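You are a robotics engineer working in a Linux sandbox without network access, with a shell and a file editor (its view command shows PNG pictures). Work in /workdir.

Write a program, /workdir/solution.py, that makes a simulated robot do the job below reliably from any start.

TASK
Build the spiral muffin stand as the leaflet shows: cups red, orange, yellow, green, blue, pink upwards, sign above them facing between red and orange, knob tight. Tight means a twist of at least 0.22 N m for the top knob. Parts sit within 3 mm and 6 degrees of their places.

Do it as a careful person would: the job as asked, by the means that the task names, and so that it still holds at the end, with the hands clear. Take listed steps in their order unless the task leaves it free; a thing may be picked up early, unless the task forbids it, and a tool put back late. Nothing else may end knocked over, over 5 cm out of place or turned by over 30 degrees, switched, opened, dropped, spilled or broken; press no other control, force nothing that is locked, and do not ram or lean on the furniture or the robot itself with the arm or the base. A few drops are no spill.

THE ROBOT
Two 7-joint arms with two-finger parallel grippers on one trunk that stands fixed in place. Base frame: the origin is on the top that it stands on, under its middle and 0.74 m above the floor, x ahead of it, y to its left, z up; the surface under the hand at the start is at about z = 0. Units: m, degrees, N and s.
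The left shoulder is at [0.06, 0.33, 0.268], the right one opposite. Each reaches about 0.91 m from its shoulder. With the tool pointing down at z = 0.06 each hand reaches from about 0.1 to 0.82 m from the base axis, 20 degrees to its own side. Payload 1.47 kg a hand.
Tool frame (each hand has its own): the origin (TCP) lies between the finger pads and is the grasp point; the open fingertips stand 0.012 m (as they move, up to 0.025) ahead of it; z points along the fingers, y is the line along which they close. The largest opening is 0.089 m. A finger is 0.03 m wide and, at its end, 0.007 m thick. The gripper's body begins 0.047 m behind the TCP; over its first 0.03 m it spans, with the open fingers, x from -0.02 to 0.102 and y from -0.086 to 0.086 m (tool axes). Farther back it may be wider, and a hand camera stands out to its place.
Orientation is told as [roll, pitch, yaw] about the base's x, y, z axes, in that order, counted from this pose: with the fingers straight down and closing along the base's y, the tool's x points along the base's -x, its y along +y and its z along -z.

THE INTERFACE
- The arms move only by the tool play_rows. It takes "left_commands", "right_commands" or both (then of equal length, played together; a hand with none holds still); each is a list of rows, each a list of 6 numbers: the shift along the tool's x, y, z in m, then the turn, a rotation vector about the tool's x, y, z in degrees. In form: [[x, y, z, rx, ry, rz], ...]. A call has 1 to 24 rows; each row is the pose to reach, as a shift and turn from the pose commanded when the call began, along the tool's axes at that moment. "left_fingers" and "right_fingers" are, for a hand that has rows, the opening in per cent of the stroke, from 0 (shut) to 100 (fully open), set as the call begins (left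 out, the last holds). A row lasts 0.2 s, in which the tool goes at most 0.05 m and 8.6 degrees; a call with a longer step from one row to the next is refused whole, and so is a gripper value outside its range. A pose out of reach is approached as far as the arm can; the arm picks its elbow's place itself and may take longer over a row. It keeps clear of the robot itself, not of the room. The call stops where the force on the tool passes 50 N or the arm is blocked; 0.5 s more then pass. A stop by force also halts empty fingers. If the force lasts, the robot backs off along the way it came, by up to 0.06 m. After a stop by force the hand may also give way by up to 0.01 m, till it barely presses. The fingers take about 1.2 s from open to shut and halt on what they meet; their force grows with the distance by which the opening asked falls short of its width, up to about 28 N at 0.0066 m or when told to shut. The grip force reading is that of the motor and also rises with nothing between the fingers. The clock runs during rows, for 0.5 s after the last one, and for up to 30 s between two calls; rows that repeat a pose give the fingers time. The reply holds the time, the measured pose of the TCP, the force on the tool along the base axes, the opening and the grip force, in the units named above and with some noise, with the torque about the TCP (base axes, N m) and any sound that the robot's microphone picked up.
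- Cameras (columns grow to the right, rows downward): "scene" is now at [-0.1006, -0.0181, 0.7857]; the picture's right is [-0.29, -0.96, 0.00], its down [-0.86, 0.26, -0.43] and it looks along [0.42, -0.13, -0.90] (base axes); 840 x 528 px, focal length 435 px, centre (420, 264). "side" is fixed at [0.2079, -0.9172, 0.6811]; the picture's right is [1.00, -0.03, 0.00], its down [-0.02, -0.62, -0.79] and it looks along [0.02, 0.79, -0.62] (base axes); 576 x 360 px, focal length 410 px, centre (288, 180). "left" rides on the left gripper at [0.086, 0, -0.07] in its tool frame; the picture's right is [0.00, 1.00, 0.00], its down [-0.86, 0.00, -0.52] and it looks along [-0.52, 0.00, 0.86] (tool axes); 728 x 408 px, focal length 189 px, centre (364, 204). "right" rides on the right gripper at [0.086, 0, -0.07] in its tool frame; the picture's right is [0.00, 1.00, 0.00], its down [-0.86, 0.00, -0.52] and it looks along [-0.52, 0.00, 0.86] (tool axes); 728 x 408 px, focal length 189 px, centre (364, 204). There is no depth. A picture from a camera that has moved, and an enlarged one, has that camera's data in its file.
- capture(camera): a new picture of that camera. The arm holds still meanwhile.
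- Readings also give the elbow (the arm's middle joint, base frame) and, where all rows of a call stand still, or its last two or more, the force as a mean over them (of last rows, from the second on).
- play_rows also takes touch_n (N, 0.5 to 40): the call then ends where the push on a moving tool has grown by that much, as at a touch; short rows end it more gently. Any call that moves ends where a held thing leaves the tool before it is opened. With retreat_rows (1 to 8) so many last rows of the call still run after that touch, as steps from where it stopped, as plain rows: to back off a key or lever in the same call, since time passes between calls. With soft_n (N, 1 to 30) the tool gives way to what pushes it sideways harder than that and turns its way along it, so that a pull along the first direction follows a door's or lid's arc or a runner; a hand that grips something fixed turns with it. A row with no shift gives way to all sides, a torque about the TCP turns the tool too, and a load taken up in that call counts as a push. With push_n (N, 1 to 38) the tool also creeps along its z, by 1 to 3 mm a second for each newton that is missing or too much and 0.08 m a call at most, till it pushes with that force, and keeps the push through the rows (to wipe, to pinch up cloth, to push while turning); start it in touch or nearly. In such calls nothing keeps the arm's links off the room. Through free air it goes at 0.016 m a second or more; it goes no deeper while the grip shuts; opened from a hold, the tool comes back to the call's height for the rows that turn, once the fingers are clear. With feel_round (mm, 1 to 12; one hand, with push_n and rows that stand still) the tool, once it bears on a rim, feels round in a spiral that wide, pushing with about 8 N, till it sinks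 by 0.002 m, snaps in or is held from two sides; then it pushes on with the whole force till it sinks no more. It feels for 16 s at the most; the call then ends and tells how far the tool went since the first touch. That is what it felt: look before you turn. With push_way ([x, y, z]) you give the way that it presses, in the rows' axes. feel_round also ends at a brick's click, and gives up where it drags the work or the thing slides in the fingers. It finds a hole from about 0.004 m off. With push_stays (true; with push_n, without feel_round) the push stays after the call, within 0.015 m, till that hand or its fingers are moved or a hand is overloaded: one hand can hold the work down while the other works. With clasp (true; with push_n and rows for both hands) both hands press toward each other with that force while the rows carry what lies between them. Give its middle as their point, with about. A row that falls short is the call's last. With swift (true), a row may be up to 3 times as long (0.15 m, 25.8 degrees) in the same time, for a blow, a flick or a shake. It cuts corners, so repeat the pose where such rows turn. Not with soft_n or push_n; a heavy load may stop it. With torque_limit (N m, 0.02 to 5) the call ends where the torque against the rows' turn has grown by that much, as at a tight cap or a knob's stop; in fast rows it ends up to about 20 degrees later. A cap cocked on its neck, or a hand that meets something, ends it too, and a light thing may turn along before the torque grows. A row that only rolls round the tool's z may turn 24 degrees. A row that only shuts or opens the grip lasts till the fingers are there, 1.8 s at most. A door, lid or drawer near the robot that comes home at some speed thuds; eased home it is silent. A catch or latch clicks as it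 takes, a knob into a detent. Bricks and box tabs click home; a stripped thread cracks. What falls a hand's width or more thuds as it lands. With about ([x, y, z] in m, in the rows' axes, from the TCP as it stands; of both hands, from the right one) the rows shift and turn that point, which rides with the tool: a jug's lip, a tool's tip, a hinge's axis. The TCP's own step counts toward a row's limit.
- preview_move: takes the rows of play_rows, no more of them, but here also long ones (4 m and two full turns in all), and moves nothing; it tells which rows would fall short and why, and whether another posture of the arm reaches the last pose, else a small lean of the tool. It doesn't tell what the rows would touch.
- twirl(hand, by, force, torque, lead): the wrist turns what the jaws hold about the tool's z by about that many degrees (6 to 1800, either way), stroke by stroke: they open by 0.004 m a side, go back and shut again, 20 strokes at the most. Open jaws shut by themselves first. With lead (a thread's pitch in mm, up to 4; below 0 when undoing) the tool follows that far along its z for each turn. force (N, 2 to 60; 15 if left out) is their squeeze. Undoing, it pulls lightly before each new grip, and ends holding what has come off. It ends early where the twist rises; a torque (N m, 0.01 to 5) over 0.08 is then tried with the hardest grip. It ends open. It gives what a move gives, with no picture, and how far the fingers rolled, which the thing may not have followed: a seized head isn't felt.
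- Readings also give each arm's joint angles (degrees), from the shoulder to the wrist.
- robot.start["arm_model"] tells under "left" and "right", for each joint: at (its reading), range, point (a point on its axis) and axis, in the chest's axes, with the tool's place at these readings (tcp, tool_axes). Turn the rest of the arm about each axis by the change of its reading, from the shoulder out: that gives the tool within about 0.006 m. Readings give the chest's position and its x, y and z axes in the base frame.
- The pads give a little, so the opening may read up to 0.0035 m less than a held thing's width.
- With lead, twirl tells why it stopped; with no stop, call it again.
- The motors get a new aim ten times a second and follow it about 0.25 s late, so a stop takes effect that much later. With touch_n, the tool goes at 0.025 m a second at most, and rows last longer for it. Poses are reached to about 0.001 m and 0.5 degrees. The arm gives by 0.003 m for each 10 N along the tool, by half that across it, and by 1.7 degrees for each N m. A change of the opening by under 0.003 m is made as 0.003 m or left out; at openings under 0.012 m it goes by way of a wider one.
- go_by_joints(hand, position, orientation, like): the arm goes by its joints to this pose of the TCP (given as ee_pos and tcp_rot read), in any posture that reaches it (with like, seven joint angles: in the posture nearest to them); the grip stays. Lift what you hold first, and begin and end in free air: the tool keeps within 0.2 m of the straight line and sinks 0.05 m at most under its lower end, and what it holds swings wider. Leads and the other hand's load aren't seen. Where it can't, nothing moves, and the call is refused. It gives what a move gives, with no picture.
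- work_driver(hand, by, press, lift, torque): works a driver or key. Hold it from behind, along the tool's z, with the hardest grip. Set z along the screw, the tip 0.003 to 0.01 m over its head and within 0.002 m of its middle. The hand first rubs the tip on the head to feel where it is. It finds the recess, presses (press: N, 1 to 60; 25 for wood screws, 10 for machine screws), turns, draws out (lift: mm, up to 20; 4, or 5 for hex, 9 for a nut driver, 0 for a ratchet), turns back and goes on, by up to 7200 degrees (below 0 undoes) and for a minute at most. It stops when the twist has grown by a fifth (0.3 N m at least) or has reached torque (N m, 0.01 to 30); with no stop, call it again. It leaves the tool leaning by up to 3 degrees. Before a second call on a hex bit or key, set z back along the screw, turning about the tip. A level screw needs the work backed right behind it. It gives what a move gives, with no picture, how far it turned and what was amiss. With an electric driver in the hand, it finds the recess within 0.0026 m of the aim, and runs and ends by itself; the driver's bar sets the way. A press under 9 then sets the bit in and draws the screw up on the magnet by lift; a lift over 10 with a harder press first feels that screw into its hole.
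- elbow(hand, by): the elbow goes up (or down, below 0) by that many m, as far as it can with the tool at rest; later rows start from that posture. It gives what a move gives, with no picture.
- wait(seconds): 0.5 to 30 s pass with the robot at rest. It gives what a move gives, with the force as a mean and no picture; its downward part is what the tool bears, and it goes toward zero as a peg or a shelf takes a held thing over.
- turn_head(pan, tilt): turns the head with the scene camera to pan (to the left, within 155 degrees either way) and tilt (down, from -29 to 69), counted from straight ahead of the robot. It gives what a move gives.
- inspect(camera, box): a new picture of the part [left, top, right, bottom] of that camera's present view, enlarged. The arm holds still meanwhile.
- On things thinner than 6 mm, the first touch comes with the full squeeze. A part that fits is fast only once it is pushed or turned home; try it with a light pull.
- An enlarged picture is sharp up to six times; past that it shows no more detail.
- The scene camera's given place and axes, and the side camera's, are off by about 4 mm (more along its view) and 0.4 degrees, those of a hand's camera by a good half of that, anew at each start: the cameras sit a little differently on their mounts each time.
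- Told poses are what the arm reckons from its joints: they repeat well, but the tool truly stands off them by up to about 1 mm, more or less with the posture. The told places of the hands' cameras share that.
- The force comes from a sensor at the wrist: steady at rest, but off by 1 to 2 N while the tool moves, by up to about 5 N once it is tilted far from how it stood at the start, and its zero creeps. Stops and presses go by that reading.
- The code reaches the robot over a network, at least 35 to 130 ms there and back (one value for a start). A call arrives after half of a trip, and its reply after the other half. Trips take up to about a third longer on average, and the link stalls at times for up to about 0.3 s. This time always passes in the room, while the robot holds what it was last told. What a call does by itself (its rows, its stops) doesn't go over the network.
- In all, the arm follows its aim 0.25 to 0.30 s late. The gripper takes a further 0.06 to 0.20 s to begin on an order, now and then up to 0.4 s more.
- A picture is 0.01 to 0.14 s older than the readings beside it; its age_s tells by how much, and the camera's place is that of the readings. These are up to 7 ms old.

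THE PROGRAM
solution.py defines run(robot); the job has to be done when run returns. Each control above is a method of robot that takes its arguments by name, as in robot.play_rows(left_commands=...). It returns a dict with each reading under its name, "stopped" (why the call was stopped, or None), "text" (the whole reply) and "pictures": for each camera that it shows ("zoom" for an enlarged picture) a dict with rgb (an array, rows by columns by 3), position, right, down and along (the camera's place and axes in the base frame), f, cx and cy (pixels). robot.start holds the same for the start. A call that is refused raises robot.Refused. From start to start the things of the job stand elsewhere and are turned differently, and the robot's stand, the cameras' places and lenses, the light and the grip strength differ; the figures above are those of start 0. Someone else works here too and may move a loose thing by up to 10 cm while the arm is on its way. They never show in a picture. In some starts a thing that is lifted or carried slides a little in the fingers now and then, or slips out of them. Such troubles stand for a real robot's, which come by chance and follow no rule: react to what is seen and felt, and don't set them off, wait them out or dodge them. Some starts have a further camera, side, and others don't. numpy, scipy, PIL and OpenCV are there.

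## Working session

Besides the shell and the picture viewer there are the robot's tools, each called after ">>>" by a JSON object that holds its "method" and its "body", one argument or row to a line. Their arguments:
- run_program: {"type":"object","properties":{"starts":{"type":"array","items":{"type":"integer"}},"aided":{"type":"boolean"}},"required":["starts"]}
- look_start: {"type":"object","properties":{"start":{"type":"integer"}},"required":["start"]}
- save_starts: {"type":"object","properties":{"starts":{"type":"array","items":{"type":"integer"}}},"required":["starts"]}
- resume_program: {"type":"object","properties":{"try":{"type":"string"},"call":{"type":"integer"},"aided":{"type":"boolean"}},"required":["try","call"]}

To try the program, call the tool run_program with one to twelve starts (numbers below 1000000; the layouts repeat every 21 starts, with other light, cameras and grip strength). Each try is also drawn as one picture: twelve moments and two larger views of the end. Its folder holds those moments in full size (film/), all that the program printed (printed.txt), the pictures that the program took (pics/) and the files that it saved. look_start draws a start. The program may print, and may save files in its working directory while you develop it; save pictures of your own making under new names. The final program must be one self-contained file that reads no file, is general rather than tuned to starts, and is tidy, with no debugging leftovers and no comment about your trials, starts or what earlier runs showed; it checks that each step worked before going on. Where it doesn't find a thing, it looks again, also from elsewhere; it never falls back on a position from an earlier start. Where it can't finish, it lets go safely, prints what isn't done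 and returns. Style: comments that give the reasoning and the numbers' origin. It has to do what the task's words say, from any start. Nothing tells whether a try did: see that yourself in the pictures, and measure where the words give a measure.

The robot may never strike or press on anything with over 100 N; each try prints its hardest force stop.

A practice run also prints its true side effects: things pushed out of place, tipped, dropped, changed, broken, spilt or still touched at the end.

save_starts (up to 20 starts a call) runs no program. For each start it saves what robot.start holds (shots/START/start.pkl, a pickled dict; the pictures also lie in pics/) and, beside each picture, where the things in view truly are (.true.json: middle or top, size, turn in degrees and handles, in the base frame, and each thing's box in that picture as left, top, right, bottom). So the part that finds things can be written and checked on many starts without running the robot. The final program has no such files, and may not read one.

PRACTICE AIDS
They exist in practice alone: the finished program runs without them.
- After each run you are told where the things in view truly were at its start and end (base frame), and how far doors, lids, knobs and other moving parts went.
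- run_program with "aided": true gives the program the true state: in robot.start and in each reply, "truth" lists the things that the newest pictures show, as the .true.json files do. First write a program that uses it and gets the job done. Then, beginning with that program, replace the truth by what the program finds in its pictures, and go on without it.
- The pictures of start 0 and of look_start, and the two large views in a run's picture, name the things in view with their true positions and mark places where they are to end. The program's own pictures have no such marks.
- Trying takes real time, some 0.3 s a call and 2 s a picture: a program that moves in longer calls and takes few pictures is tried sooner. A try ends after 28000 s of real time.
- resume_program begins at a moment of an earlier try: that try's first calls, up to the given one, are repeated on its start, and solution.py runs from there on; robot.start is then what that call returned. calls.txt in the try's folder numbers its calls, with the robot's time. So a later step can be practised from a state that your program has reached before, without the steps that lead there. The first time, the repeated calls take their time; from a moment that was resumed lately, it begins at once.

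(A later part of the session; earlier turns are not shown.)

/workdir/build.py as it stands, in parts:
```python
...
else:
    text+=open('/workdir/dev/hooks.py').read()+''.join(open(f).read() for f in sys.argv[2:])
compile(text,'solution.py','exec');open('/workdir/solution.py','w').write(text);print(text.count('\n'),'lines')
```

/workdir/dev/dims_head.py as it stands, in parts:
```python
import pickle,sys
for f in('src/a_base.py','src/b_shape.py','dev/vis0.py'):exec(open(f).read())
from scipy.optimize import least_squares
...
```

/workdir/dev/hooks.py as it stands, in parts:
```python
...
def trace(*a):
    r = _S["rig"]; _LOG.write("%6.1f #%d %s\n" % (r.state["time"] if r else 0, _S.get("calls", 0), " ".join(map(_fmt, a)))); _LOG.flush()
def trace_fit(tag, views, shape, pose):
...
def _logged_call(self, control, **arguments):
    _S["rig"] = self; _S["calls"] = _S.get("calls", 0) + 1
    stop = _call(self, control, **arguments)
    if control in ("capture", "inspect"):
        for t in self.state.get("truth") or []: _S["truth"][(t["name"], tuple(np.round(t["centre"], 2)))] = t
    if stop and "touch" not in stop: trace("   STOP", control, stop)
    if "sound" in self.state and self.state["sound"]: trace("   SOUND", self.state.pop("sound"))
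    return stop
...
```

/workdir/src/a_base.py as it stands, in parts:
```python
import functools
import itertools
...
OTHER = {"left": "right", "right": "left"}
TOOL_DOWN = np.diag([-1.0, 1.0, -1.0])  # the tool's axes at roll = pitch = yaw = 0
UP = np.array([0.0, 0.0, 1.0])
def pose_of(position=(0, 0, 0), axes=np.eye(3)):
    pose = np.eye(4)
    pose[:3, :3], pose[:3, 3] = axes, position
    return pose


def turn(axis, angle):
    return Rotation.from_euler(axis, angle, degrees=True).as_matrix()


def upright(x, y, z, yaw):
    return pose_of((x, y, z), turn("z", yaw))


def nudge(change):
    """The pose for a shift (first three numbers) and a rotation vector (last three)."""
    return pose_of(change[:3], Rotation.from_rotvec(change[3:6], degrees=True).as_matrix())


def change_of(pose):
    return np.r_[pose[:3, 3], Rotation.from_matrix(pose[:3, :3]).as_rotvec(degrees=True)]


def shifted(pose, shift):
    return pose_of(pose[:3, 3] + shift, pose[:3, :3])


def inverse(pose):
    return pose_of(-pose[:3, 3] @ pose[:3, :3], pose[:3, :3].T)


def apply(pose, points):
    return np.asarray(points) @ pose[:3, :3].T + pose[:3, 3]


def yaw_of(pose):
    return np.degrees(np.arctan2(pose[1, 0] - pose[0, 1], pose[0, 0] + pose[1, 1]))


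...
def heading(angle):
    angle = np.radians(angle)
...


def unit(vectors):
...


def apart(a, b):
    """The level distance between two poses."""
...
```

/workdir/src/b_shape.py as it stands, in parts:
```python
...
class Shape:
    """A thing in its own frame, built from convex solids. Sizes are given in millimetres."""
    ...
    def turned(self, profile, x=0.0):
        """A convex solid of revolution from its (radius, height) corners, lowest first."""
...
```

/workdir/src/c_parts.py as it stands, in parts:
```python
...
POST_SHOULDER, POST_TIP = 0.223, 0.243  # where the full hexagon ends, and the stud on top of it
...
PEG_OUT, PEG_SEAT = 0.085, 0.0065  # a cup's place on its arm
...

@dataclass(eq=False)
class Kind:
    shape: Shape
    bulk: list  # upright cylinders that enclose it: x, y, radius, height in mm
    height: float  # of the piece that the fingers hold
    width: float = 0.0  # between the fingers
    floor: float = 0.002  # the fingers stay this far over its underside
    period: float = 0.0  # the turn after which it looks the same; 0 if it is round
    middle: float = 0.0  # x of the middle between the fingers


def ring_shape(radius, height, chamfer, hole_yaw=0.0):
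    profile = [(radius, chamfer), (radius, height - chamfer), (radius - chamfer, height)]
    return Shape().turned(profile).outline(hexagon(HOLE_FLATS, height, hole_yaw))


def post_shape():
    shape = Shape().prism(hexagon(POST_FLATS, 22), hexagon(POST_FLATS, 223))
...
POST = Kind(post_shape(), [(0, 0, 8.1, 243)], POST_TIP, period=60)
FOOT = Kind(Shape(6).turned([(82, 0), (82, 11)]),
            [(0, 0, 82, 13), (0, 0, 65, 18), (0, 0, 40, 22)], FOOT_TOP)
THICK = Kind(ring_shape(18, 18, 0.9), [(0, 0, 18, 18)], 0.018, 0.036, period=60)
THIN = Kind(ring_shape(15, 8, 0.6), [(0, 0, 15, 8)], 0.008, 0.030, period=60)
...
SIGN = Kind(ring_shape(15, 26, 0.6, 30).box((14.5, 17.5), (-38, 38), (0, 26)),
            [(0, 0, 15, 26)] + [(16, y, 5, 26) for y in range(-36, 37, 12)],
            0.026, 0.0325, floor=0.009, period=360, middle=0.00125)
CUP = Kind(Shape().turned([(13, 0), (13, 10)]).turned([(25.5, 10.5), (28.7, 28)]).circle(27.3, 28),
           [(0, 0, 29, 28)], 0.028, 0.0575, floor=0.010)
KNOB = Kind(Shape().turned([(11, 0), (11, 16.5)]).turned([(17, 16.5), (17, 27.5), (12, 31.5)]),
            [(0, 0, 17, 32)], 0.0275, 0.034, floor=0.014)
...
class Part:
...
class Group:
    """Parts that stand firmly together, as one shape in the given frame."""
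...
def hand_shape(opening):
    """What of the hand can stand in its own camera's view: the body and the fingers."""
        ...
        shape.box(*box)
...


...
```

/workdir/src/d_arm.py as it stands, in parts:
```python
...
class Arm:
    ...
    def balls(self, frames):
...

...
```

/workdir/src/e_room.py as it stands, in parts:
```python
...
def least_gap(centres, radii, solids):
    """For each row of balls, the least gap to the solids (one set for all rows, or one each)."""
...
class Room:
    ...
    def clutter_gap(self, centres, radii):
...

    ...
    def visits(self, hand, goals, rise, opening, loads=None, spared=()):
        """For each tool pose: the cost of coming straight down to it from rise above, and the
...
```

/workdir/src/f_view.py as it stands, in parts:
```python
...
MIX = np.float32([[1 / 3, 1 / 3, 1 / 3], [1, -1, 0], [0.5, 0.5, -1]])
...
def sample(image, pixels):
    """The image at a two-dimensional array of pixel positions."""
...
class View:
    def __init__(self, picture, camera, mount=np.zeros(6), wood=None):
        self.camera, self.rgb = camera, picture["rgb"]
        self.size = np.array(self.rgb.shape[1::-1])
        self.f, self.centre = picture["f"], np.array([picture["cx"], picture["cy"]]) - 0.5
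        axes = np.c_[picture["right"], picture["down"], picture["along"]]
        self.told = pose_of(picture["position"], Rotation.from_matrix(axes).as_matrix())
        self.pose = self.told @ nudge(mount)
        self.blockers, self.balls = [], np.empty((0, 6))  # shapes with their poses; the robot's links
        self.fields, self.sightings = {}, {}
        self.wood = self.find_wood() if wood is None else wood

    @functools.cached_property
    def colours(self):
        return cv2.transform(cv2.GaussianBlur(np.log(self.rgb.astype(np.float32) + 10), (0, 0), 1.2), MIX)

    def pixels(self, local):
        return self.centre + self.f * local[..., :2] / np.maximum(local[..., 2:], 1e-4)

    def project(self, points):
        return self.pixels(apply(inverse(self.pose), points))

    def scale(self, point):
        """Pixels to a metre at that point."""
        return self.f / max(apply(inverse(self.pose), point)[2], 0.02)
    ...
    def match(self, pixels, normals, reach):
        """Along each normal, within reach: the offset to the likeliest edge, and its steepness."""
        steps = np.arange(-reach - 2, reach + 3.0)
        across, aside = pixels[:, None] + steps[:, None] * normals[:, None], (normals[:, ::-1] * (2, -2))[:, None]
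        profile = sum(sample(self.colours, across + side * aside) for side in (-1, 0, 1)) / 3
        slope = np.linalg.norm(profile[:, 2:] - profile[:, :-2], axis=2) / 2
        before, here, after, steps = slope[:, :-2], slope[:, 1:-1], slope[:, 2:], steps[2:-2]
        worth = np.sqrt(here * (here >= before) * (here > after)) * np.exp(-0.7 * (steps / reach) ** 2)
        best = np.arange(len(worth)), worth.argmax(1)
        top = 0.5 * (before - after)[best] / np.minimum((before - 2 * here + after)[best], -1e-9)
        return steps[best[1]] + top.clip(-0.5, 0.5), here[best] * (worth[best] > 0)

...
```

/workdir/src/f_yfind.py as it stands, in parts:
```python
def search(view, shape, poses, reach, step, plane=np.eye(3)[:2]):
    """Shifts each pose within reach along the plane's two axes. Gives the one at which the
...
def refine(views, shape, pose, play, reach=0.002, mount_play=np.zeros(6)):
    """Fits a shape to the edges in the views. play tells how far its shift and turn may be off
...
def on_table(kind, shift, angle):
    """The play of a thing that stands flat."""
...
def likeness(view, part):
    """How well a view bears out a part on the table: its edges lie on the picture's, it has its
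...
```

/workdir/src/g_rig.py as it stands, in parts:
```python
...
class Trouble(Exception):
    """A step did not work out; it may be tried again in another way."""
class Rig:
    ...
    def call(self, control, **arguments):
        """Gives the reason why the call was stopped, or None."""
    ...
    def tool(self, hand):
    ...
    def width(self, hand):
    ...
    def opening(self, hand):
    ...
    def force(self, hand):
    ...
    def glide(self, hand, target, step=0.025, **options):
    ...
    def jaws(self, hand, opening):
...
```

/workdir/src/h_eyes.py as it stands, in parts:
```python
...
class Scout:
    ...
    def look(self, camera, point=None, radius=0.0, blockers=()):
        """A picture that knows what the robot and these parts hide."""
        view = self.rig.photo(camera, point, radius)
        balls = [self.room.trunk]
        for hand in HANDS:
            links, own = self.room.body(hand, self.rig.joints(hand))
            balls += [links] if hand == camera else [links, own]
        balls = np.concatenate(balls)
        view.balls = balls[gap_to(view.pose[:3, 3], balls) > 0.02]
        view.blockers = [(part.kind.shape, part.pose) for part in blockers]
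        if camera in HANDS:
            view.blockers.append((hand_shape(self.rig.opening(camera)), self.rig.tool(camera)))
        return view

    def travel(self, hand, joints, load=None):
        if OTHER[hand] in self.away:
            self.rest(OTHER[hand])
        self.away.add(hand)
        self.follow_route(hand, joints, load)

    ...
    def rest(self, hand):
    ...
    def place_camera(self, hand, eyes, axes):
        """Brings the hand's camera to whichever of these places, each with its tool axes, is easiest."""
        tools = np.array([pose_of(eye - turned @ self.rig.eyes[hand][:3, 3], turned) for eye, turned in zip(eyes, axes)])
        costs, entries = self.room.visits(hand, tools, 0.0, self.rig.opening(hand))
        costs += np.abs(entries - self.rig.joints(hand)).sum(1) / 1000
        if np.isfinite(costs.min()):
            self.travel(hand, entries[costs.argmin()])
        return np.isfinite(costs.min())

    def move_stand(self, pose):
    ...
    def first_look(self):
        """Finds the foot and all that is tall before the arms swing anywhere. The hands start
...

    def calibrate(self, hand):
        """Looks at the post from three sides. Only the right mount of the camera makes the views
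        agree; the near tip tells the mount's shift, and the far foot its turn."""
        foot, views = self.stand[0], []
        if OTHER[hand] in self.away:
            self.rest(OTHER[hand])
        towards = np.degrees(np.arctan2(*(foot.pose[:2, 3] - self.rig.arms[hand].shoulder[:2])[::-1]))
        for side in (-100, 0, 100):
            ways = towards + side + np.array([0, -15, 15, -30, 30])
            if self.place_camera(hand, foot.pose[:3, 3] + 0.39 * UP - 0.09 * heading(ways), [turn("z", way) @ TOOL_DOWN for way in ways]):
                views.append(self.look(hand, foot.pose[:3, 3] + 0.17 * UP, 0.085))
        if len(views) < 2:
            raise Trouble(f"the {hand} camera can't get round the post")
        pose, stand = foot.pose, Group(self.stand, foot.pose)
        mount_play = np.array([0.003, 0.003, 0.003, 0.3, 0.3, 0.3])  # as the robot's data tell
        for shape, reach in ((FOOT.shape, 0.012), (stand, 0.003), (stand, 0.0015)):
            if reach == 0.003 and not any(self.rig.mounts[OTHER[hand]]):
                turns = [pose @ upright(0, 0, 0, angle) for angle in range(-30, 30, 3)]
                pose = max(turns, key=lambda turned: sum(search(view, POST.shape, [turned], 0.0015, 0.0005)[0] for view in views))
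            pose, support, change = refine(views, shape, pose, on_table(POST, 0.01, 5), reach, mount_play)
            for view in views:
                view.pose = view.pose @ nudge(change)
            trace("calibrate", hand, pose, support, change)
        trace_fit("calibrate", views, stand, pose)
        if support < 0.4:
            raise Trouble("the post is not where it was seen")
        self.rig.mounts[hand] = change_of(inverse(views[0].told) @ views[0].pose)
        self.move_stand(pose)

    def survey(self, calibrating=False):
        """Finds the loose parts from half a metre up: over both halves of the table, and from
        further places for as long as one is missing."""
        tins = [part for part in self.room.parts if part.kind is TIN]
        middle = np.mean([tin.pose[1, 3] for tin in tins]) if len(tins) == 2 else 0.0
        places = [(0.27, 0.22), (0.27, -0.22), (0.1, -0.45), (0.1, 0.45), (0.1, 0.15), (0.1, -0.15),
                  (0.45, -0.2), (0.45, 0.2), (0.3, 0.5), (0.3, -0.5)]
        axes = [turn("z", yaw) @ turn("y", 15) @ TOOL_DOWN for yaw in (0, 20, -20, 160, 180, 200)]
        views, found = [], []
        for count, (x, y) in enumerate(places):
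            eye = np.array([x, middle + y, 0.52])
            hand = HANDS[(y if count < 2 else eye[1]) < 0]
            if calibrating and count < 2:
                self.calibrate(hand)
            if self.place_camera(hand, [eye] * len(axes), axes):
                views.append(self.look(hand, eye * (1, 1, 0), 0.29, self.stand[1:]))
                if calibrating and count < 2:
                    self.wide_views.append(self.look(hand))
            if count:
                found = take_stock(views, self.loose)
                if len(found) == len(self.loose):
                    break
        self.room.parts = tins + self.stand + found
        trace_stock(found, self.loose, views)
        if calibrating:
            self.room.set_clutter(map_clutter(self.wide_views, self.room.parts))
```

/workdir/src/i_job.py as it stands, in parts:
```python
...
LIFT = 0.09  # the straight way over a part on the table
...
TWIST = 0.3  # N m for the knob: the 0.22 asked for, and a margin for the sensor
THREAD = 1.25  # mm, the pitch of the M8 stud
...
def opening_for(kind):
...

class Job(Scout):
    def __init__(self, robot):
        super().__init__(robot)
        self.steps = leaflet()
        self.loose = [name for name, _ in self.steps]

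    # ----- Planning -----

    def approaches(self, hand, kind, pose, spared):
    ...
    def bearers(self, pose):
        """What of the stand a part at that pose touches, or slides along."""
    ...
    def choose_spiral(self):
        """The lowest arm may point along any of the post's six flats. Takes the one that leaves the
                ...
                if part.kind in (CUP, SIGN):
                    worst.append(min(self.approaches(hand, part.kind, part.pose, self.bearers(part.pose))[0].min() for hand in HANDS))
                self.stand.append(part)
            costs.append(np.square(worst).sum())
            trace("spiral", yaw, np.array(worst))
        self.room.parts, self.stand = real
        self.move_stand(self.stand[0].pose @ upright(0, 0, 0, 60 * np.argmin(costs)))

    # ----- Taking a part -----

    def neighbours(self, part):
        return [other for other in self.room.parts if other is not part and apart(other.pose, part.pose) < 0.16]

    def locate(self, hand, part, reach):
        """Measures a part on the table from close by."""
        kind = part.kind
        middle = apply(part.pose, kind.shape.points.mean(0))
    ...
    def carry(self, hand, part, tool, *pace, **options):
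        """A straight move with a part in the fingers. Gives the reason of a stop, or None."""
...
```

View /tmp/a.png

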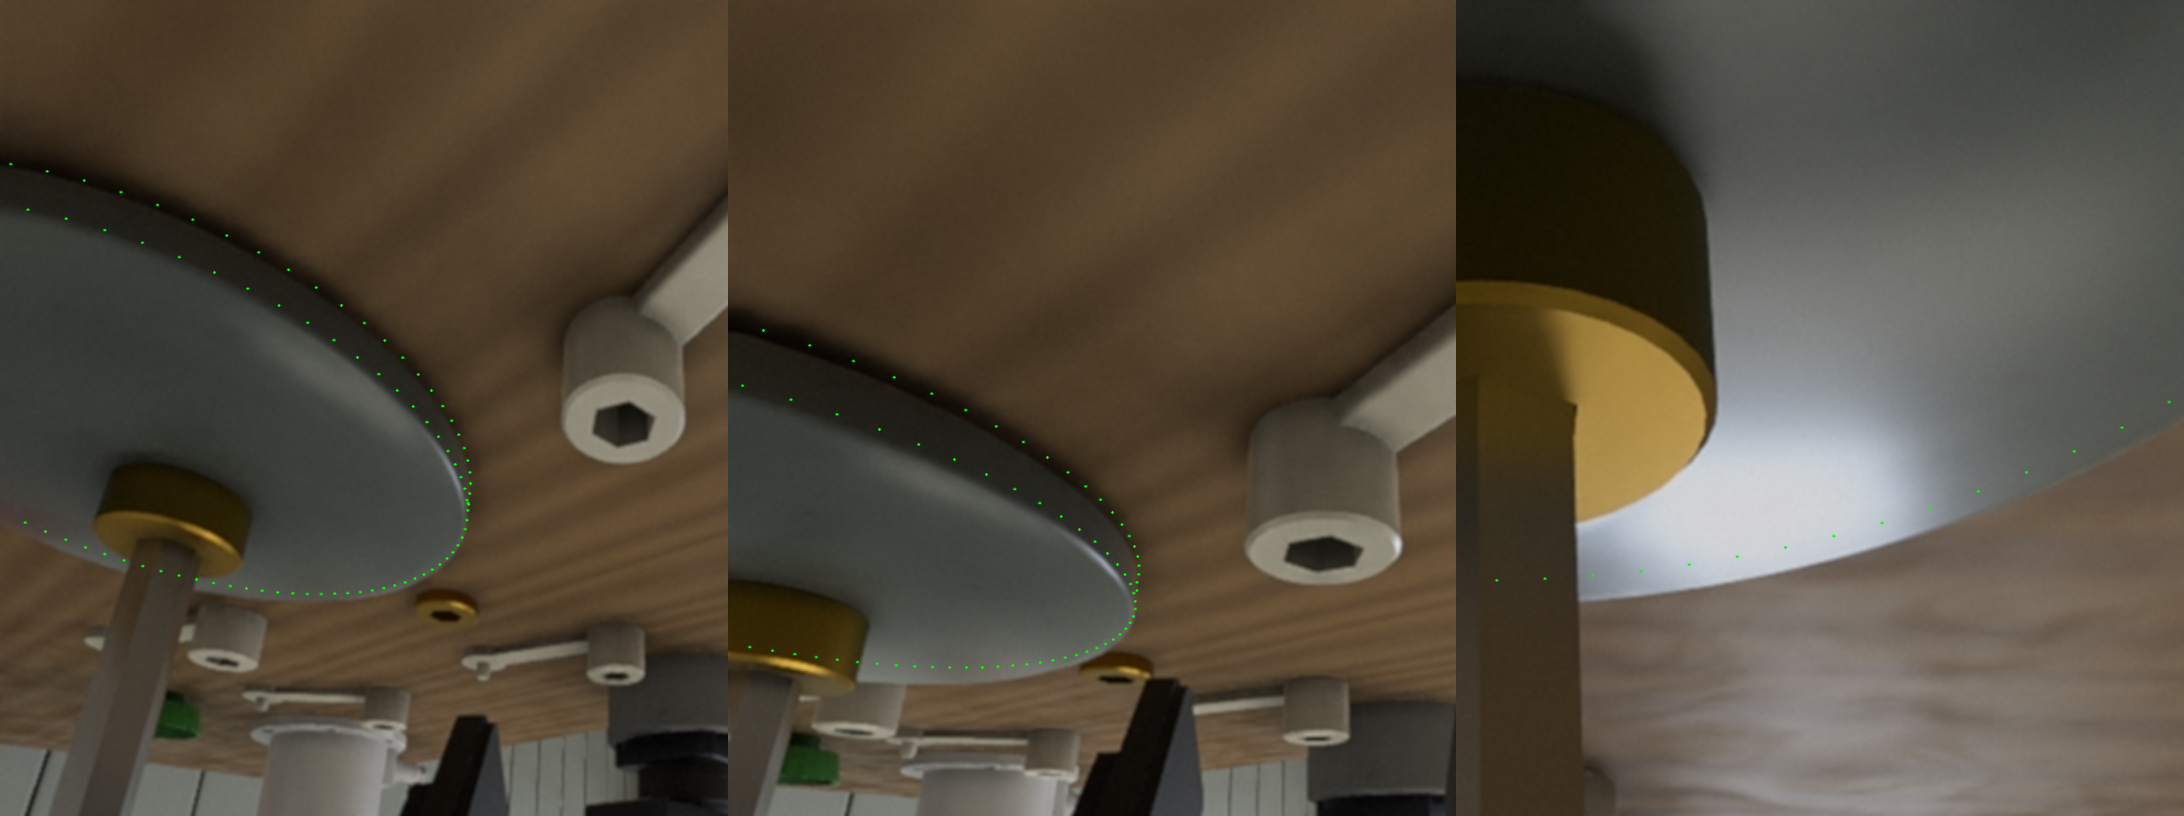

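```bash
cd /workdir && python - <<'EOF'
p='src/c_parts.py';s=open(p).read()
s=s.replace("Shape(6).turned([(82, 0), (82, 11)])","Shape(6).turned([(82, 0), (82, 13)])").replace("[(0, 0, 82, 13), (0, 0, 65, 18)","[(0, 0, 82, 15), (0, 0, 65, 19)")
open(p,'w').write(s)
p='src/f_view.py';s=open(p).read()
s=s.replace('''    @functools.cached_property
    def colours(self):
        return cv2.transform(cv2.GaussianBlur(np.log(self.rgb.astype(np.float32) + 10), (0, 0), 1.2), MIX)

''','')
s=s.replace('''        self.size = np''','''        self.smooth = cv2.GaussianBlur(self.rgb.astype(np.float32) + 10, (0, 0), 1.2)
        self.colours = cv2.transform(np.log(self.smooth), MIX)
        self.size = np''')
s=s.replace('''        profile = sum(sample(self.colours, across + side * aside) for side in (-1, 0, 1)) / 3
''','''        profile = sum(sample(self.smooth, across + side * aside) for side in (-1, 0, 1))
        profile = profile / profile.mean(1, keepdims=True) @ MIX.T  # a logarithm would draw edges to their dark side
''')
open(p,'w').write(s)

p='src/h_eyes.py';s=open(p).read()
a=s.index('    def calibrate(');b=s.index('    def survey(')
s=s[:a]+'''    def calibrate(self, hand):
        """Looks at the post from three sides, from above and from close by. Only the right mount of
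        the camera makes the views agree: the near tip tells its shift, and the far foot its turn."""
        foot, far, near = self.stand[0], [], []
        towards = np.degrees(np.arctan2(*(foot.pose[:2, 3] - self.rig.arms[hand].shoulder[:2])[::-1]))
        for side in (-100, 0, 100):
            ways = towards + side + np.array([0, -15, 15, -30, 30, -45, 45])
            for views, tilt, eye, (height, radius) in ((far, 0, (0.09, 0.39), (0.17, 0.085)), (near, 30, (0.11, 0.34), (0.22, 0.03))):
                axes = [turn("z", way) @ turn("y", -tilt) @ TOOL_DOWN for way in ways]
                if self.place_camera(hand, foot.pose[:3, 3] - eye[0] * heading(ways) + eye[1] * UP, axes):
                    views.append(self.look(hand, foot.pose[:3, 3] + height * UP, radius))
        if len(far) < 2:
            raise Trouble(f"the {hand} camera can't get round the post")
        pose, stand = foot.pose, Group(self.stand, foot.pose)
        mount_play = np.array([0.002, 0.002, 0.003, 0.2, 0.2, 0.2])  # as the robot's data tell
        for views, shape, reach in ((far, FOOT.shape, 0.012), (far, stand, 0.003), (far + near, stand, 0.003), (far + near, stand, 0.0015)):
            pose, support, change = refine(views, shape, pose, on_table(POST, 0.01, 5), reach, mount_play)
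            for view in far + near:
                view.pose = view.pose @ nudge(change)
            if shape is FOOT.shape:
                turns = [pose @ upright(0, 0, 0, angle) for angle in range(-30, 30, 3)]
                pose = max(turns, key=lambda turned: sum(search(view, POST.shape, [turned], 0.003, 0.0007)[0] for view in far + near))
            trace("calibrate", hand, pose, support, change_of(inverse(far[0].told) @ far[0].pose))
        trace_fit("calibrate", views, stand, pose)
        if support < 0.4:
            raise Trouble("the post is not where it was seen")
        self.rig.mounts[hand] = change_of(inverse(far[0].told) @ far[0].pose)
        self.move_stand(pose)

'''+s[b:]
s=s.replace('''        tools = np.array([pose_of(eye''','''        if OTHER[hand] in self.away:
            self.rest(OTHER[hand])
        tools = np.array([pose_of(eye''')
open(p,'w').write(s)

p='src/i_job.py';s=open(p).read()
a=s.index('    # ----- Taking a part');
s=s[:a]+'''    def free_places(self, kind):
        """Poses on the table between the arms with room all round, the roomiest first."""
        places = np.array([upright(x, y, 0, yaw) for x in np.arange(0.16, 0.5, 0.04) for y in np.arange(-0.4, 0.41, 0.04)
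                           for yaw in range(0, 360, 60 if kind.period > 60 else 360)])
        solids = Part("", kind, np.eye(4)).solids()
        centres, around = carry(places, solids[:, :3]), np.r_[self.room.solids(), self.room.trunk] + (0, 0, 0, 0.03, 0.3, 0)
        gaps = np.minimum(least_gap(centres, solids[:, 3], around), self.room.clutter_gap(centres, solids[:, 3] + 0.03))
        order = np.argsort(0.1 * np.hypot(places[:, 0, 3] - 0.3, places[:, 1, 3]) - gaps)
        return places[order[gaps[order] > -0.015]]

    def detour(self, parts, target):
        """A plan that takes one of the parts to a place from which another grip reaches the target."""
        for place in self.free_places(parts[0].kind)[:40]:
            plan = self.plan([Part(parts[0].name, parts[0].kind, place)], target) and self.plan(parts, place)
            if plan:
                return plan, place
        raise Trouble(f"no hand can take the {parts[0].name} to its place")

    # ----- Taking a part -----

    def begin_visit(self, hand, joints):
        self.travel(hand, joints, self.load.outline() if self.load else None)
        self.way_out = hand, self.rig.tool(hand)[2, 3]

    def end_visit(self):
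        """Back up the straight way that the hand came down."""
        (hand, height), self.way_out = self.way_out, None
        self.move(hand, shifted(self.rig.tool(hand), max(height - self.rig.tool(hand)[2, 3], 0) * UP), 0.02)

    def move(self, hand, tool, *pace, **options):
        """A straight move that keeps track of the load. Gives the reason of a stop, or None."""
        stop = self.rig.glide(hand, tool, *pace, **options)
        if self.load:
            self.load.part.pose = self.rig.tool(hand) @ self.load.pose
            if self.rig.width(hand) < self.load.part.kind.width - 0.006:
                raise Trouble(f"the {self.load.part.name} slipped out of the fingers")
        return stop

    def move_load(self, pose, *pace, **options):
        return self.move(self.load.hand, pose @ inverse(self.load.pose), *pace, **options)

    def locate(self, hand, part, reach):
        """Measures a part on the table from close by."""
        kind, near = part.kind, [other for other in self.room.parts if other is not part and apart(other.pose, part.pose) < 0.16]
        view = self.look(hand, *ball_round(part, reach), near)
        turns = np.arange(-30, 30, 4) if kind.period == 60 and reach > 0.005 else (-4, 0, 4)
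        pose = search(view, kind.shape, [part.pose @ upright(0, 0, 0, angle) for angle in turns], reach, 0.001)[1]
        pose, support, _ = refine([view], kind.shape, pose, on_table(kind, 0.003, 5))
        score = likeness(view, Part(part.name, kind, pose))
        trace("locate", part.name, pose, support, score, "moved", change_of(inverse(part.pose) @ pose))
        trace_fit("locate " + part.name, [view], kind.shape, pose)
        if score < 0.4:
            raise Trouble(f"the {part.name} is not where it was seen")
        part.pose = pose

    def fetch(self, plan):
        """Takes the part and carries it to where its straight way down begins."""
        rig, hand, part, kind = self.rig, plan.hand, plan.part, plan.part.kind
        trace("PLAN", part.name, hand, plan.cost, part.pose, "grasp", plan.grasp[:3, 2])
        part.pose = part.pose @ upright(0, 0, 0, plan.spin)
        rig.jaws(hand, opening_for(kind))
        self.begin_visit(hand, plan.fetch_joints)
        self.locate(hand, part, 0.012)
        rig.glide(hand, shifted(part.pose @ plan.grasp, (kind.height + 0.012) * UP))
        self.locate(hand, part, 0.004)
        if rig.glide(hand, part.pose @ plan.grasp, 0.004, touch_n=4):
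            raise Trouble(f"something is in the way of the fingers at the {part.name}")
        rig.jaws(hand, 0.0)
        trace("gripped", rig.width(hand), rig.state[hand + "_grasp_force"], rig.force(hand), "off", change_of(inverse(part.pose @ plan.grasp) @ rig.tool(hand)))
        if not -0.004 < rig.width(hand) - kind.width < 0.002:
            raise Trouble(f"the fingers did not close on the {part.name}")
        self.load = Load(hand, part, inverse(rig.tool(hand)) @ part.pose)
        self.load.pose[1, 3] -= apply(self.load.pose, (kind.middle, 0, kind.height))[1]  # the fingers have centred it
        self.room.parts.remove(part)
        self.end_visit()
        self.begin_visit(hand, plan.place_joints)

    def check_grip(self, views):
        """Measures how the load sits in the fingers: between the pads it can slide and pivot."""
        part, pose = self.load.part, self.load.pose
        own = [view.from_tool() for view in views]
        frame = pose_of(apply(pose, part.kind.height * UP), turn("y", np.degrees(np.arctan2(pose[0, 2], pose[2, 2]))))
        shape = Group([Part(part.name, part.kind, pose)], frame)
        fitted, support, _ = refine(own, shape, frame, np.array([0.0005, 0.0003, 0.0005, 0.1, 0.3, 0.3 * bool(part.kind.period)]))
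        trace("in hand", part.name, change_of(inverse(frame) @ fitted), support, self.rig.width(self.load.hand))
        trace_fit("held " + part.name, own, shape, fitted)
        self.load.pose = fitted @ inverse(frame) @ pose
        part.pose = self.rig.tool(self.load.hand) @ self.load.pose

    # ----- Putting it on -----

    def line_up(self, place):
        """Measures the post, or a cup's peg, from two heights, in the same pictures as the load, so
        that the camera's errors cancel. Leaves the load just over it, and gives its target."""
        part, foot, target, views = self.load.part, self.stand[0], self.stand[0].pose @ place, []
        if part.kind is CUP:
            marks = self.bearers(target)
            frame, heights = marks[0].pose @ upright(PEG_OUT, 0, PEG_SEAT, 0), (0.1, 0.055)
        else:
            marks = [other for other in self.stand[1:] if other.kind in (POST, THIN, SIGN)]
            frame, heights = foot.pose @ upright(0, 0, POST_TIP - 0.01, 0), (0.065, 0.025)
        for height in heights:
            self.move_load(pose_of(frame[:3, 3] + height * UP, target[:3, :3]))
            views.append(self.look(self.load.hand, frame[:3, 3] + (height / 2 + 0.015) * UP, 0.3 * height + 0.028))
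        self.check_grip(views)
        for view in views:
            view.blockers += [(other.kind.shape, other.pose) for other in self.stand if other not in marks]
            view.blockers.append((part.kind.shape, view.tool @ self.load.pose))
        shape = Group(marks, frame)
        pose = search(views[1], shape, [frame], 0.005, 0.0007)[1]
        pose, support, _ = refine(views, shape, pose, np.array([0.003, 0.003, 0.001, 0, 0, 0.5]))
        trace("line up", part.name, change_of(inverse(frame) @ pose), support)
        trace_fit("line up " + part.name, views, shape, pose)
        if support < 0.35:
            raise Trouble(f"the place for the {part.name} is not where it was seen")
        if part.kind is CUP:
            target = pose_of(pose[:3, 3], target[:3, :3])
        else:
            self.move_stand(upright(*pose[:2, 3], 0, yaw_of(pose)))
            target = shifted(foot.pose @ place, (pose[2, 3] - frame[2, 3]) * UP)
        for _ in range(2):  # the second move takes out what the first one missed
            self.move_load(pose_of(pose[:3, 3] + 0.014 * UP, target[:3, :3]))
        return target

    def lower(self, height, touch, row):
        """Lets the load down to that height, or till it stands firm, in rows of that length; tells
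        whether it got there. The arm gives 0.15 mm a newton sideways, so after each stretch it
        moves a little further than that with the push, and the post or peg leads it."""
        part, stops = self.load.part, 0
        while stops < 3:
            way = max(height - part.pose[2, 3], -0.04) - 0.0005
            stop = self.move_load(shifted(part.pose, self.ease + way * UP), row, touch_n=touch)
            push = self.rig.force(self.load.hand) - self.zero
            self.ease = 0.0002 * push * (1, 1, 0)
            trace("lower", part.pose[2, 3], push, np.array(self.rig.state[self.load.hand + "_wrist_torque"]), "touch" if stop else "")
            if part.pose[2, 3] < height + (0.002 if stop else 0.001):
                return True
            stops += 1 if stop else 0.2
            if stop:
                self.move_load(shifted(part.pose, self.ease + 0.0003 * unit(self.ease) + 0.001 * UP))
                self.ease = np.zeros(3)
        return False

    def slide_on(self, seat):
        """A part that is turned too far stops on the post's shoulder; it is then tried 4, 8 and 12
        degrees to either side. Past the shoulder it may be pushed harder, so that the post sets it straight."""
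        part = self.load.part
        self.zero, self.ease = self.rig.force(self.load.hand), np.zeros(3)
        if part.kind is not CUP:
            for twist in (4, -8, 12, -16, 20, -24, None):
                if self.lower(max(POST_SHOULDER - 0.005, seat - 0.001), 3.5, 0.0014):
                    break
                if twist is None:
                    raise Trouble(f"the {part.name} does not go onto the post")
                self.move_load(shifted(part.pose, 0.002 * UP) @ upright(0, 0, 0, twist))
            if seat < POST_SHOULDER - 0.015 and not self.lower(seat + 0.006, 9, 0.005):
                raise Trouble(f"the {part.name} sticks on the post")
        if part.pose[2, 3] > seat + 0.0005 and not self.lower(seat - 0.0005, 3.5 if part.kind is CUP else 9, 0.001):
            raise Trouble(f"the {part.name} does not reach its seat")

    def screw_on(self):
        rig, hand = self.rig, self.load.hand
        self.move_load(shifted(self.load.part.pose, -0.012 * UP), 0.001, touch_n=3)
        trace("knob touches", self.load.part.pose)
        self.load = None
        for _ in range(8):
            stop = rig.call("twirl", hand=hand, by=1080, force=15, torque=TWIST, lead=THREAD)
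            trace("twirl", stop, rig.tool(hand)[:3, 3], rig.state["text"][:300])
            if stop:
                break

    def let_go(self, hand, kind):
        self.load = None
        self.rig.jaws(hand, opening_for(kind))

    def set_down(self, place):
        hand, part = self.load.hand, self.load.part
        self.move_load(shifted(place, 0.015 * UP))
        self.move_load(shifted(place, -0.005 * UP), 0.001, touch_n=3)
        self.let_go(hand, part.kind)
        part.pose = place
        self.room.parts.append(part)
        self.end_visit()

    def check_seat(self, hand, part, target):
        """Looks at a part that was let go: it has to sit within half the tolerance."""
        part.pose = target
        view = self.look(hand, *ball_round(part, 0.005), self.stand)
        play = (0.001, 0.001, 0.002, 2, 2, 0) if part.kind is CUP else (0.0003, 0.0003, 0.002, 0, 0.5, 2 * bool(part.kind.period))
        pose, support, _ = refine([view], part.kind.shape, target, np.array(play), 0.003)
        trace("seat", part.name, change_of(inverse(target) @ pose), support)
        trace_fit("seat " + part.name, [view], part.kind.shape, pose)
        part.pose = upright(*target[:3, 3], yaw_of(pose))

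    def put_on(self, name, place):
        target = self.stand[0].pose @ place
        parts = [part for part in self.room.parts if part.name == name and part not in self.stand]
        if not parts:
            raise Trouble(f"the {name} is not to be seen")
        plan = self.plan(parts, target)
        if plan is None:
            plan, between = self.detour(parts, target)
            self.fetch(plan)
            self.set_down(between)
            plan = self.plan([plan.part], target)
        if plan is None:
            raise Trouble(f"no hand can take the {name} to its place")
        hand, part = plan.hand, plan.part
        self.fetch(plan)
        target = self.line_up(place)
        if part.kind is KNOB:
            self.screw_on()
        else:
            self.slide_on(target[2, 3])
        self.let_go(hand, part.kind)
        self.rig.glide(hand, shifted(self.rig.tool(hand), 0.05 * UP), 0.015)
        self.check_seat(hand, part, target)
        self.stand.append(part)
        self.room.parts.append(part)
        self.loose.remove(name)
        self.end_visit()

    def recover(self):
        """Back into free air with empty hands, and a new look at the table."""
        if self.load and self.rig.width(self.load.hand) < self.load.part.kind.width - 0.006:
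            self.load = None
        if self.way_out:
            if not self.load:
                self.rig.jaws(self.way_out[0], max(self.rig.width(self.way_out[0]) + 0.01, 0.046))
            self.end_visit()
        if self.load:
            places = self.free_places(self.load.part.kind)[:60]
            costs, entries = self.room.visits(self.load.hand, places @ inverse(self.load.pose), LIFT, opening_for(self.load.part.kind),
                                              np.array([self.load.outline()] * len(places)))
            if not np.isfinite(costs.min()):
                raise Trouble(f"there is no place to put the {self.load.part.name} down")
            self.begin_visit(self.load.hand, entries[costs.argmin()])
            self.set_down(places[costs.argmin()])
        self.survey()

    def build(self):
        self.first_look()
        self.survey(calibrating=True)
        self.choose_spiral()
        for name, place in self.steps:
            for tries_left in range(2, -1, -1):
                try:
                    self.put_on(name, place)
                    break
                except Trouble as trouble:
                    trace("TROUBLE", trouble)
                    if not tries_left:
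                        raise
                    self.recover()
        for hand in list(self.away):
            self.rest(hand)


def run(robot):
    Job(robot).build()
'''
s=s.replace('''class Job(Scout):''','''@dataclass
class Load:
    hand: str
    part: Part
    pose: np.ndarray  # in the tool's frame

    def outline(self):
        return apply(self.pose, self.part.kind.shape.points[::8])


def ball_round(part, margin):
    """The middle and the radius of a ball round the part."""
    points = part.kind.shape.points
    return apply(part.pose, (points.min(0) + points.max(0)) / 2), np.linalg.norm(np.ptp(points, axis=0)) / 2 + margin


class Job(Scout):''')
s=s.replace('''        self.loose = [name for name, _ in self.steps]
''','''        self.loose = [name for name, _ in self.steps]
        self.load, self.way_out = None, None
''')
open(p,'w').write(s)
p='src/f_view.py';s=open(p).read()
s=s.replace('''    def pixels(self, local):''','''    def from_tool(self):
        """A hand's view in its tool's frame, in which the fingers and their load stand still."""
        own = copy.copy(self)
        own.pose, own.balls = inverse(self.tool) @ self.pose, self.balls[:0]
        own.blockers = [(shape, inverse(self.tool) @ pose) for shape, pose in self.blockers]
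        return own

    def pixels(self, local):''')
s=s.replace("        self.fields, self.sightings = {}, {}\n","        self.tool, self.fields, self.sightings = None, {}, {}\n")
open(p,'w').write(s)
p='src/h_eyes.py';s=open(p).read()
s=s.replace('''            view.blockers.append((hand_shape(self.rig.opening(camera)), self.rig.tool(camera)))''','''            view.tool = self.rig.tool(camera)
            view.blockers.append((hand_shape(self.rig.opening(camera)), view.tool))''')
open(p,'w').write(s)
p='src/a_base.py';s=open(p).read()
s=s.replace("import functools","import copy\nimport functools")
open(p,'w').write(s)
p='dev/hooks.py';s=open(p).read()
s=s.replace('if stop and "touch" not in stop:','if stop and "as much as was asked" not in stop:')
open(p,'w').write(s)
EOF
python build.py dev
```

```text
1581 lines
```

>>> {"method": "run_program", "body": {
  "starts": [18,3,5,9],
  "aided": true
}}

```text
start 18: the program ran to its end; ended at 538 s after 309 calls; force stops 0; side effects: none; picture: runs/015_start18/film.png
truly, at the start (base frame, m): stand foot middle [0.29, 0.0, 0.122], turned -90.0 degrees; thick collar middle [0.129, -0.071, 0.009], turned 46.0 degrees; stand arm middle [0.127, 0.217, 0.013], turned 48.0 degrees; red muffin cup middle [0.314, -0.347, 0.014], turned -93.0 degrees; stand arm middle [0.238, 0.173, 0.013], turned 71.0 degrees; orange muffin cup middle [0.413, 0.309, 0.014], turned 91.0 degrees; stand arm middle [0.344, 0.167, 0.013], turned 110.0 degrees; yellow muffin cup middle [0.485, -0.271, 0.014], turned -80.0 degrees; stand arm middle [0.101, 0.028, 0.013], turned 76.0 degrees; green muffin cup middle [0.196, 0.32, 0.014], turned -93.0 degrees; stand arm middle [0.471, -0.052, 0.013], turned -179.0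 degrees; blue muffin cup middle [0.159, -0.232, 0.014], turned -96.0 degrees; stand arm middle [0.249, -0.167, 0.013], turned -77.0 degrees; pink muffin cup middle [0.327, 0.334, 0.014], turned -84.0 degrees; name sign middle [0.409, -0.177, 0.013], turned -86.0 degrees; thin collar middle [0.17, 0.032, 0.004], turned -159.0 degrees
truly, at the end (base frame, m): stand foot middle [0.29, 0.0, 0.122], turned -90.0 degrees; thick collar middle [0.29, 0.0, 0.031], turned -150.0 degrees; stand arm middle [0.326, 0.021, 0.104], turned 30.0 degrees; red muffin cup middle [0.314, -0.347, 0.014], turned -93.0 degrees; stand arm middle [0.326, -0.02, 0.079], turned -30.0 degrees; orange muffin cup middle [0.413, 0.309, 0.014], turned 91.0 degrees; stand arm middle [0.29, 0.041, 0.13], turned 90.0 degrees; yellow muffin cup middle [0.485, -0.271, 0.014], turned -80.0 degrees; stand arm middle [0.101, 0.028, 0.013], turned 76.0 degrees; green muffin cup middle [0.196, 0.32, 0.014], turned -93.0 degrees; stand arm middle [0.29, -0.041, 0.053], turned -90.0 degrees; blue muffin cup middle [0.159, -0.232, 0.014], turned -96.0 degrees; stand arm middle [0.254, 0.021, 0.156], turned 149.0 degrees; pink muffin cup middle [0.327, 0.334, 0.014], turned -84.0 degrees; name sign middle [0.409, -0.177, 0.013], turned -86.0 degrees; thin collar middle [0.17, 0.032, 0.004], turned -159.0 degrees
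EXC lution.py", line 1468, in put_on
    plan, between = self.detour(parts, target)
                    ~~~~~~~~~~~^^^^^^^^^^^^^^^
  File "solution.py", line 1283, in detour
    raise Trouble(f"no hand can take the {parts[0].name} to its place")
<run_path>.Trouble: no hand can take the arm to its place

start 3: the program ran to its end; ended at 10 s after 7 calls; force stops 0; side effects: none; picture: runs/015_start3/film.png
truly, at the start (base frame, m): stand foot middle [0.325, 0.221, 0.122], turned 5.0 degrees; thick collar middle [0.463, -0.052, 0.009], turned 99.0 degrees; stand arm middle [0.15, 0.287, 0.013], turned 89.0 degrees; red muffin cup middle [0.304, -0.202, 0.014], turned -104.0 degrees; stand arm middle [0.154, 0.051, 0.013], turned 3.0 degrees; orange muffin cup middle [0.402, 0.361, 0.014], turned -75.0 degrees; stand arm middle [0.46, 0.119, 0.013], turned -75.0 degrees; yellow muffin cup middle [0.419, -0.217, 0.014], turned -96.0 degrees; stand arm middle [0.283, -0.08, 0.013], turned -33.0 degrees; green muffin cup middle [0.153, 0.429, 0.014], turned -89.0 degrees; stand arm middle [0.192, -0.269, 0.013], turned -166.0 degrees; blue muffin cup middle [0.13, -0.094, 0.014], turned -121.0 degrees; stand arm middle [0.292, 0.056, 0.013], turned -43.0 degrees; pink muffin cup middle [0.241, 0.376, 0.014], turned -59.0 degrees; name sign middle [0.376, -0.076, 0.013], turned 100.0 degrees; thin collar middle [0.144, 0.194, 0.004], turned -45.0 degrees
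truly, at the end (base frame, m): stand foot middle [0.325, 0.221, 0.122], turned 5.0 degrees; thick collar middle [0.463, -0.052, 0.009], turned 99.0 degrees; stand arm middle [0.15, 0.287, 0.013], turned 89.0 degrees; red muffin cup middle [0.304, -0.202, 0.014], turned -104.0 degrees; stand arm middle [0.154, 0.051, 0.013], turned 3.0 degrees; orange muffin cup middle [0.402, 0.361, 0.014], turned -75.0 degrees; stand arm middle [0.46, 0.119, 0.013], turned -75.0 degrees; yellow muffin cup middle [0.419, -0.217, 0.014], turned -96.0 degrees; stand arm middle [0.283, -0.08, 0.013], turned -33.0 degrees; green muffin cup middle [0.153, 0.429, 0.014], turned -89.0 degrees; stand arm middle [0.192, -0.269, 0.013], turned -166.0 degrees; blue muffin cup middle [0.13, -0.094, 0.014], turned -121.0 degrees; stand arm middle [0.292, 0.056, 0.013], turned -43.0 degrees; pink muffin cup middle [0.241, 0.376, 0.014], turned -59.0 degrees; name sign middle [0.376, -0.076, 0.013], turned 100.0 degrees; thin collar middle [0.144, 0.194, 0.004], turned -45.0 degrees
EXC "solution.py", line 975, in swing
    return self.swing(hand, (start + goal) / 2, goal)
           ~~~~~~~~~~^^^^^^^^^^^^^^^^^^^^^^^^^^^^^^^^
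  File "solution.py", line 980, in swing
    raise Trouble(f"the {hand} arm did not arrive ({stop})")
<run_path>.Trouble: the right arm did not arrive (None)

start 5: the program ran to its end; ended at 47 s after 40 calls; force stops 0; side effects: none; picture: runs/015_start5/film.png
truly, at the start (base frame, m): stand foot middle [0.261, -0.014, 0.122], turned -93.0 degrees; thick collar middle [0.052, 0.131, 0.009], turned -134.0 degrees; stand arm middle [0.039, 0.233, 0.013], turned -179.0 degrees; red muffin cup middle [0.195, -0.189, 0.014], turned -123.0 degrees; stand arm middle [0.146, 0.157, 0.013], turned 75.0 degrees; orange muffin cup middle [0.421, 0.346, 0.014], turned 179.0 degrees; stand arm middle [0.338, 0.181, 0.013], turned 108.0 degrees; yellow muffin cup middle [0.496, -0.167, 0.014], turned 156.0 degrees; stand arm middle [0.536, -0.047, 0.013], turned 73.0 degrees; green muffin cup middle [0.233, 0.313, 0.014], turned -89.0 degrees; stand arm middle [0.121, -0.187, 0.013], turned 88.0 degrees; blue muffin cup middle [0.183, -0.296, 0.014], turned -96.0 degrees; stand arm middle [0.425, 0.048, 0.013], turned -34.0 degrees; pink muffin cup middle [0.33, 0.288, 0.014], turned -101.0 degrees; name sign middle [0.365, -0.165, 0.013], turned -101.0 degrees; thin collar middle [0.44, 0.224, 0.004], turned -101.0 degrees
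truly, at the end (base frame, m): stand foot middle [0.175, -0.043, 0.122], turned -93.0 degrees; thick collar middle [0.052, 0.131, 0.009], turned -134.0 degrees; stand arm middle [0.039, 0.233, 0.013], turned -179.0 degrees; red muffin cup middle [0.195, -0.189, 0.014], turned -123.0 degrees; stand arm middle [0.146, 0.157, 0.013], turned 75.0 degrees; orange muffin cup middle [0.421, 0.346, 0.014], turned 179.0 degrees; stand arm middle [0.338, 0.181, 0.013], turned 108.0 degrees; yellow muffin cup middle [0.496, -0.167, 0.014], turned 156.0 degrees; stand arm middle [0.536, -0.047, 0.013], turned 73.0 degrees; green muffin cup middle [0.233, 0.313, 0.014], turned -89.0 degrees; stand arm middle [0.121, -0.187, 0.013], turned 88.0 degrees; blue muffin cup middle [0.183, -0.296, 0.014], turned -96.0 degrees; stand arm middle [0.425, 0.048, 0.013], turned -34.0 degrees; pink muffin cup middle [0.33, 0.288, 0.014], turned -101.0 degrees; name sign middle [0.365, -0.165, 0.013], turned -101.0 degrees; thin collar middle [0.44, 0.224, 0.004], turned -101.0 degrees
EXC calibrating=True)
    ~~~~~~~~~~~^^^^^^^^^^^^^^^^^^
  File "solution.py", line 1130, in survey
    self.calibrate(hand)
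    ~~~~~~~~~~~~~~^^^^^^
  File "solution.py", line 1113, in calibrate
    raise Trouble("the post is not where it was seen")
<run_path>.Trouble: the post is not where it was seen

start 9: the program ran to its end; ended at 148 s after 91 calls; force stops 0; side effects: none; picture: runs/015_start9/film.png
truly, at the start (base frame, m): stand foot middle [0.285, -0.198, 0.122], turned -92.0 degrees; thick collar middle [0.32, 0.168, 0.009], turned 0.0 degrees; stand arm middle [0.207, -0.026, 0.013], turned 87.0 degrees; red muffin cup middle [0.308, -0.545, 0.014], turned -58.0 degrees; stand arm middle [0.08, 0.184, 0.013], turned -174.0 degrees; orange muffin cup middle [0.459, 0.05, 0.014], turned 62.0 degrees; stand arm middle [0.347, -0.042, 0.013], turned -138.0 degrees; yellow muffin cup middle [0.277, -0.4, 0.014], turned -98.0 degrees; stand arm middle [0.107, -0.066, 0.013], turned 107.0 degrees; green muffin cup middle [0.205, 0.087, 0.014], turned -66.0 degrees; stand arm middle [0.132, -0.191, 0.013], turned 135.0 degrees; blue muffin cup middle [0.129, -0.481, 0.014], turned -79.0 degrees; stand arm middle [0.158, -0.403, 0.013], turned 170.0 degrees; pink muffin cup middle [0.337, 0.06, 0.014], turned -90.0 degrees; name sign middle [0.46, -0.394, 0.013], turned -49.0 degrees; thin collar middle [0.462, -0.072, 0.004], turned -22.0 degrees
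truly, at the end (base frame, m): stand foot middle [0.285, -0.198, 0.122], turned -92.0 degrees; thick collar middle [0.32, 0.168, 0.009], turned 0.0 degrees; stand arm middle [0.207, -0.026, 0.013], turned 87.0 degrees; red muffin cup middle [0.308, -0.545, 0.014], turned -58.0 degrees; stand arm middle [0.08, 0.184, 0.013], turned -174.0 degrees; orange muffin cup middle [0.459, 0.05, 0.014], turned 62.0 degrees; stand arm middle [0.347, -0.042, 0.013], turned -138.0 degrees; yellow muffin cup middle [0.277, -0.4, 0.014], turned -98.0 degrees; stand arm middle [0.107, -0.066, 0.013], turned 107.0 degrees; green muffin cup middle [0.205, 0.087, 0.014], turned -66.0 degrees; stand arm middle [0.132, -0.191, 0.013], turned 135.0 degrees; blue muffin cup middle [0.129, -0.481, 0.014], turned -79.0 degrees; stand arm middle [0.158, -0.403, 0.013], turned 170.0 degrees; pink muffin cup middle [0.337, 0.06, 0.014], turned -90.0 degrees; name sign middle [0.46, -0.394, 0.013], turned -49.0 degrees; thin collar middle [0.462, -0.072, 0.004], turned -22.0 degrees
EXC    ~~~~~~~~~~^^^^^^
  File "solution.py", line 1329, in fetch
    self.locate(hand, part, 0.012)
    ~~~~~~~~~~~^^^^^^^^^^^^^^^^^^^
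  File "solution.py", line 1319, in locate
    raise Trouble(f"the {part.name} is not where it was seen")
<run_path>.Trouble: the thick collar is not where it was seen
```

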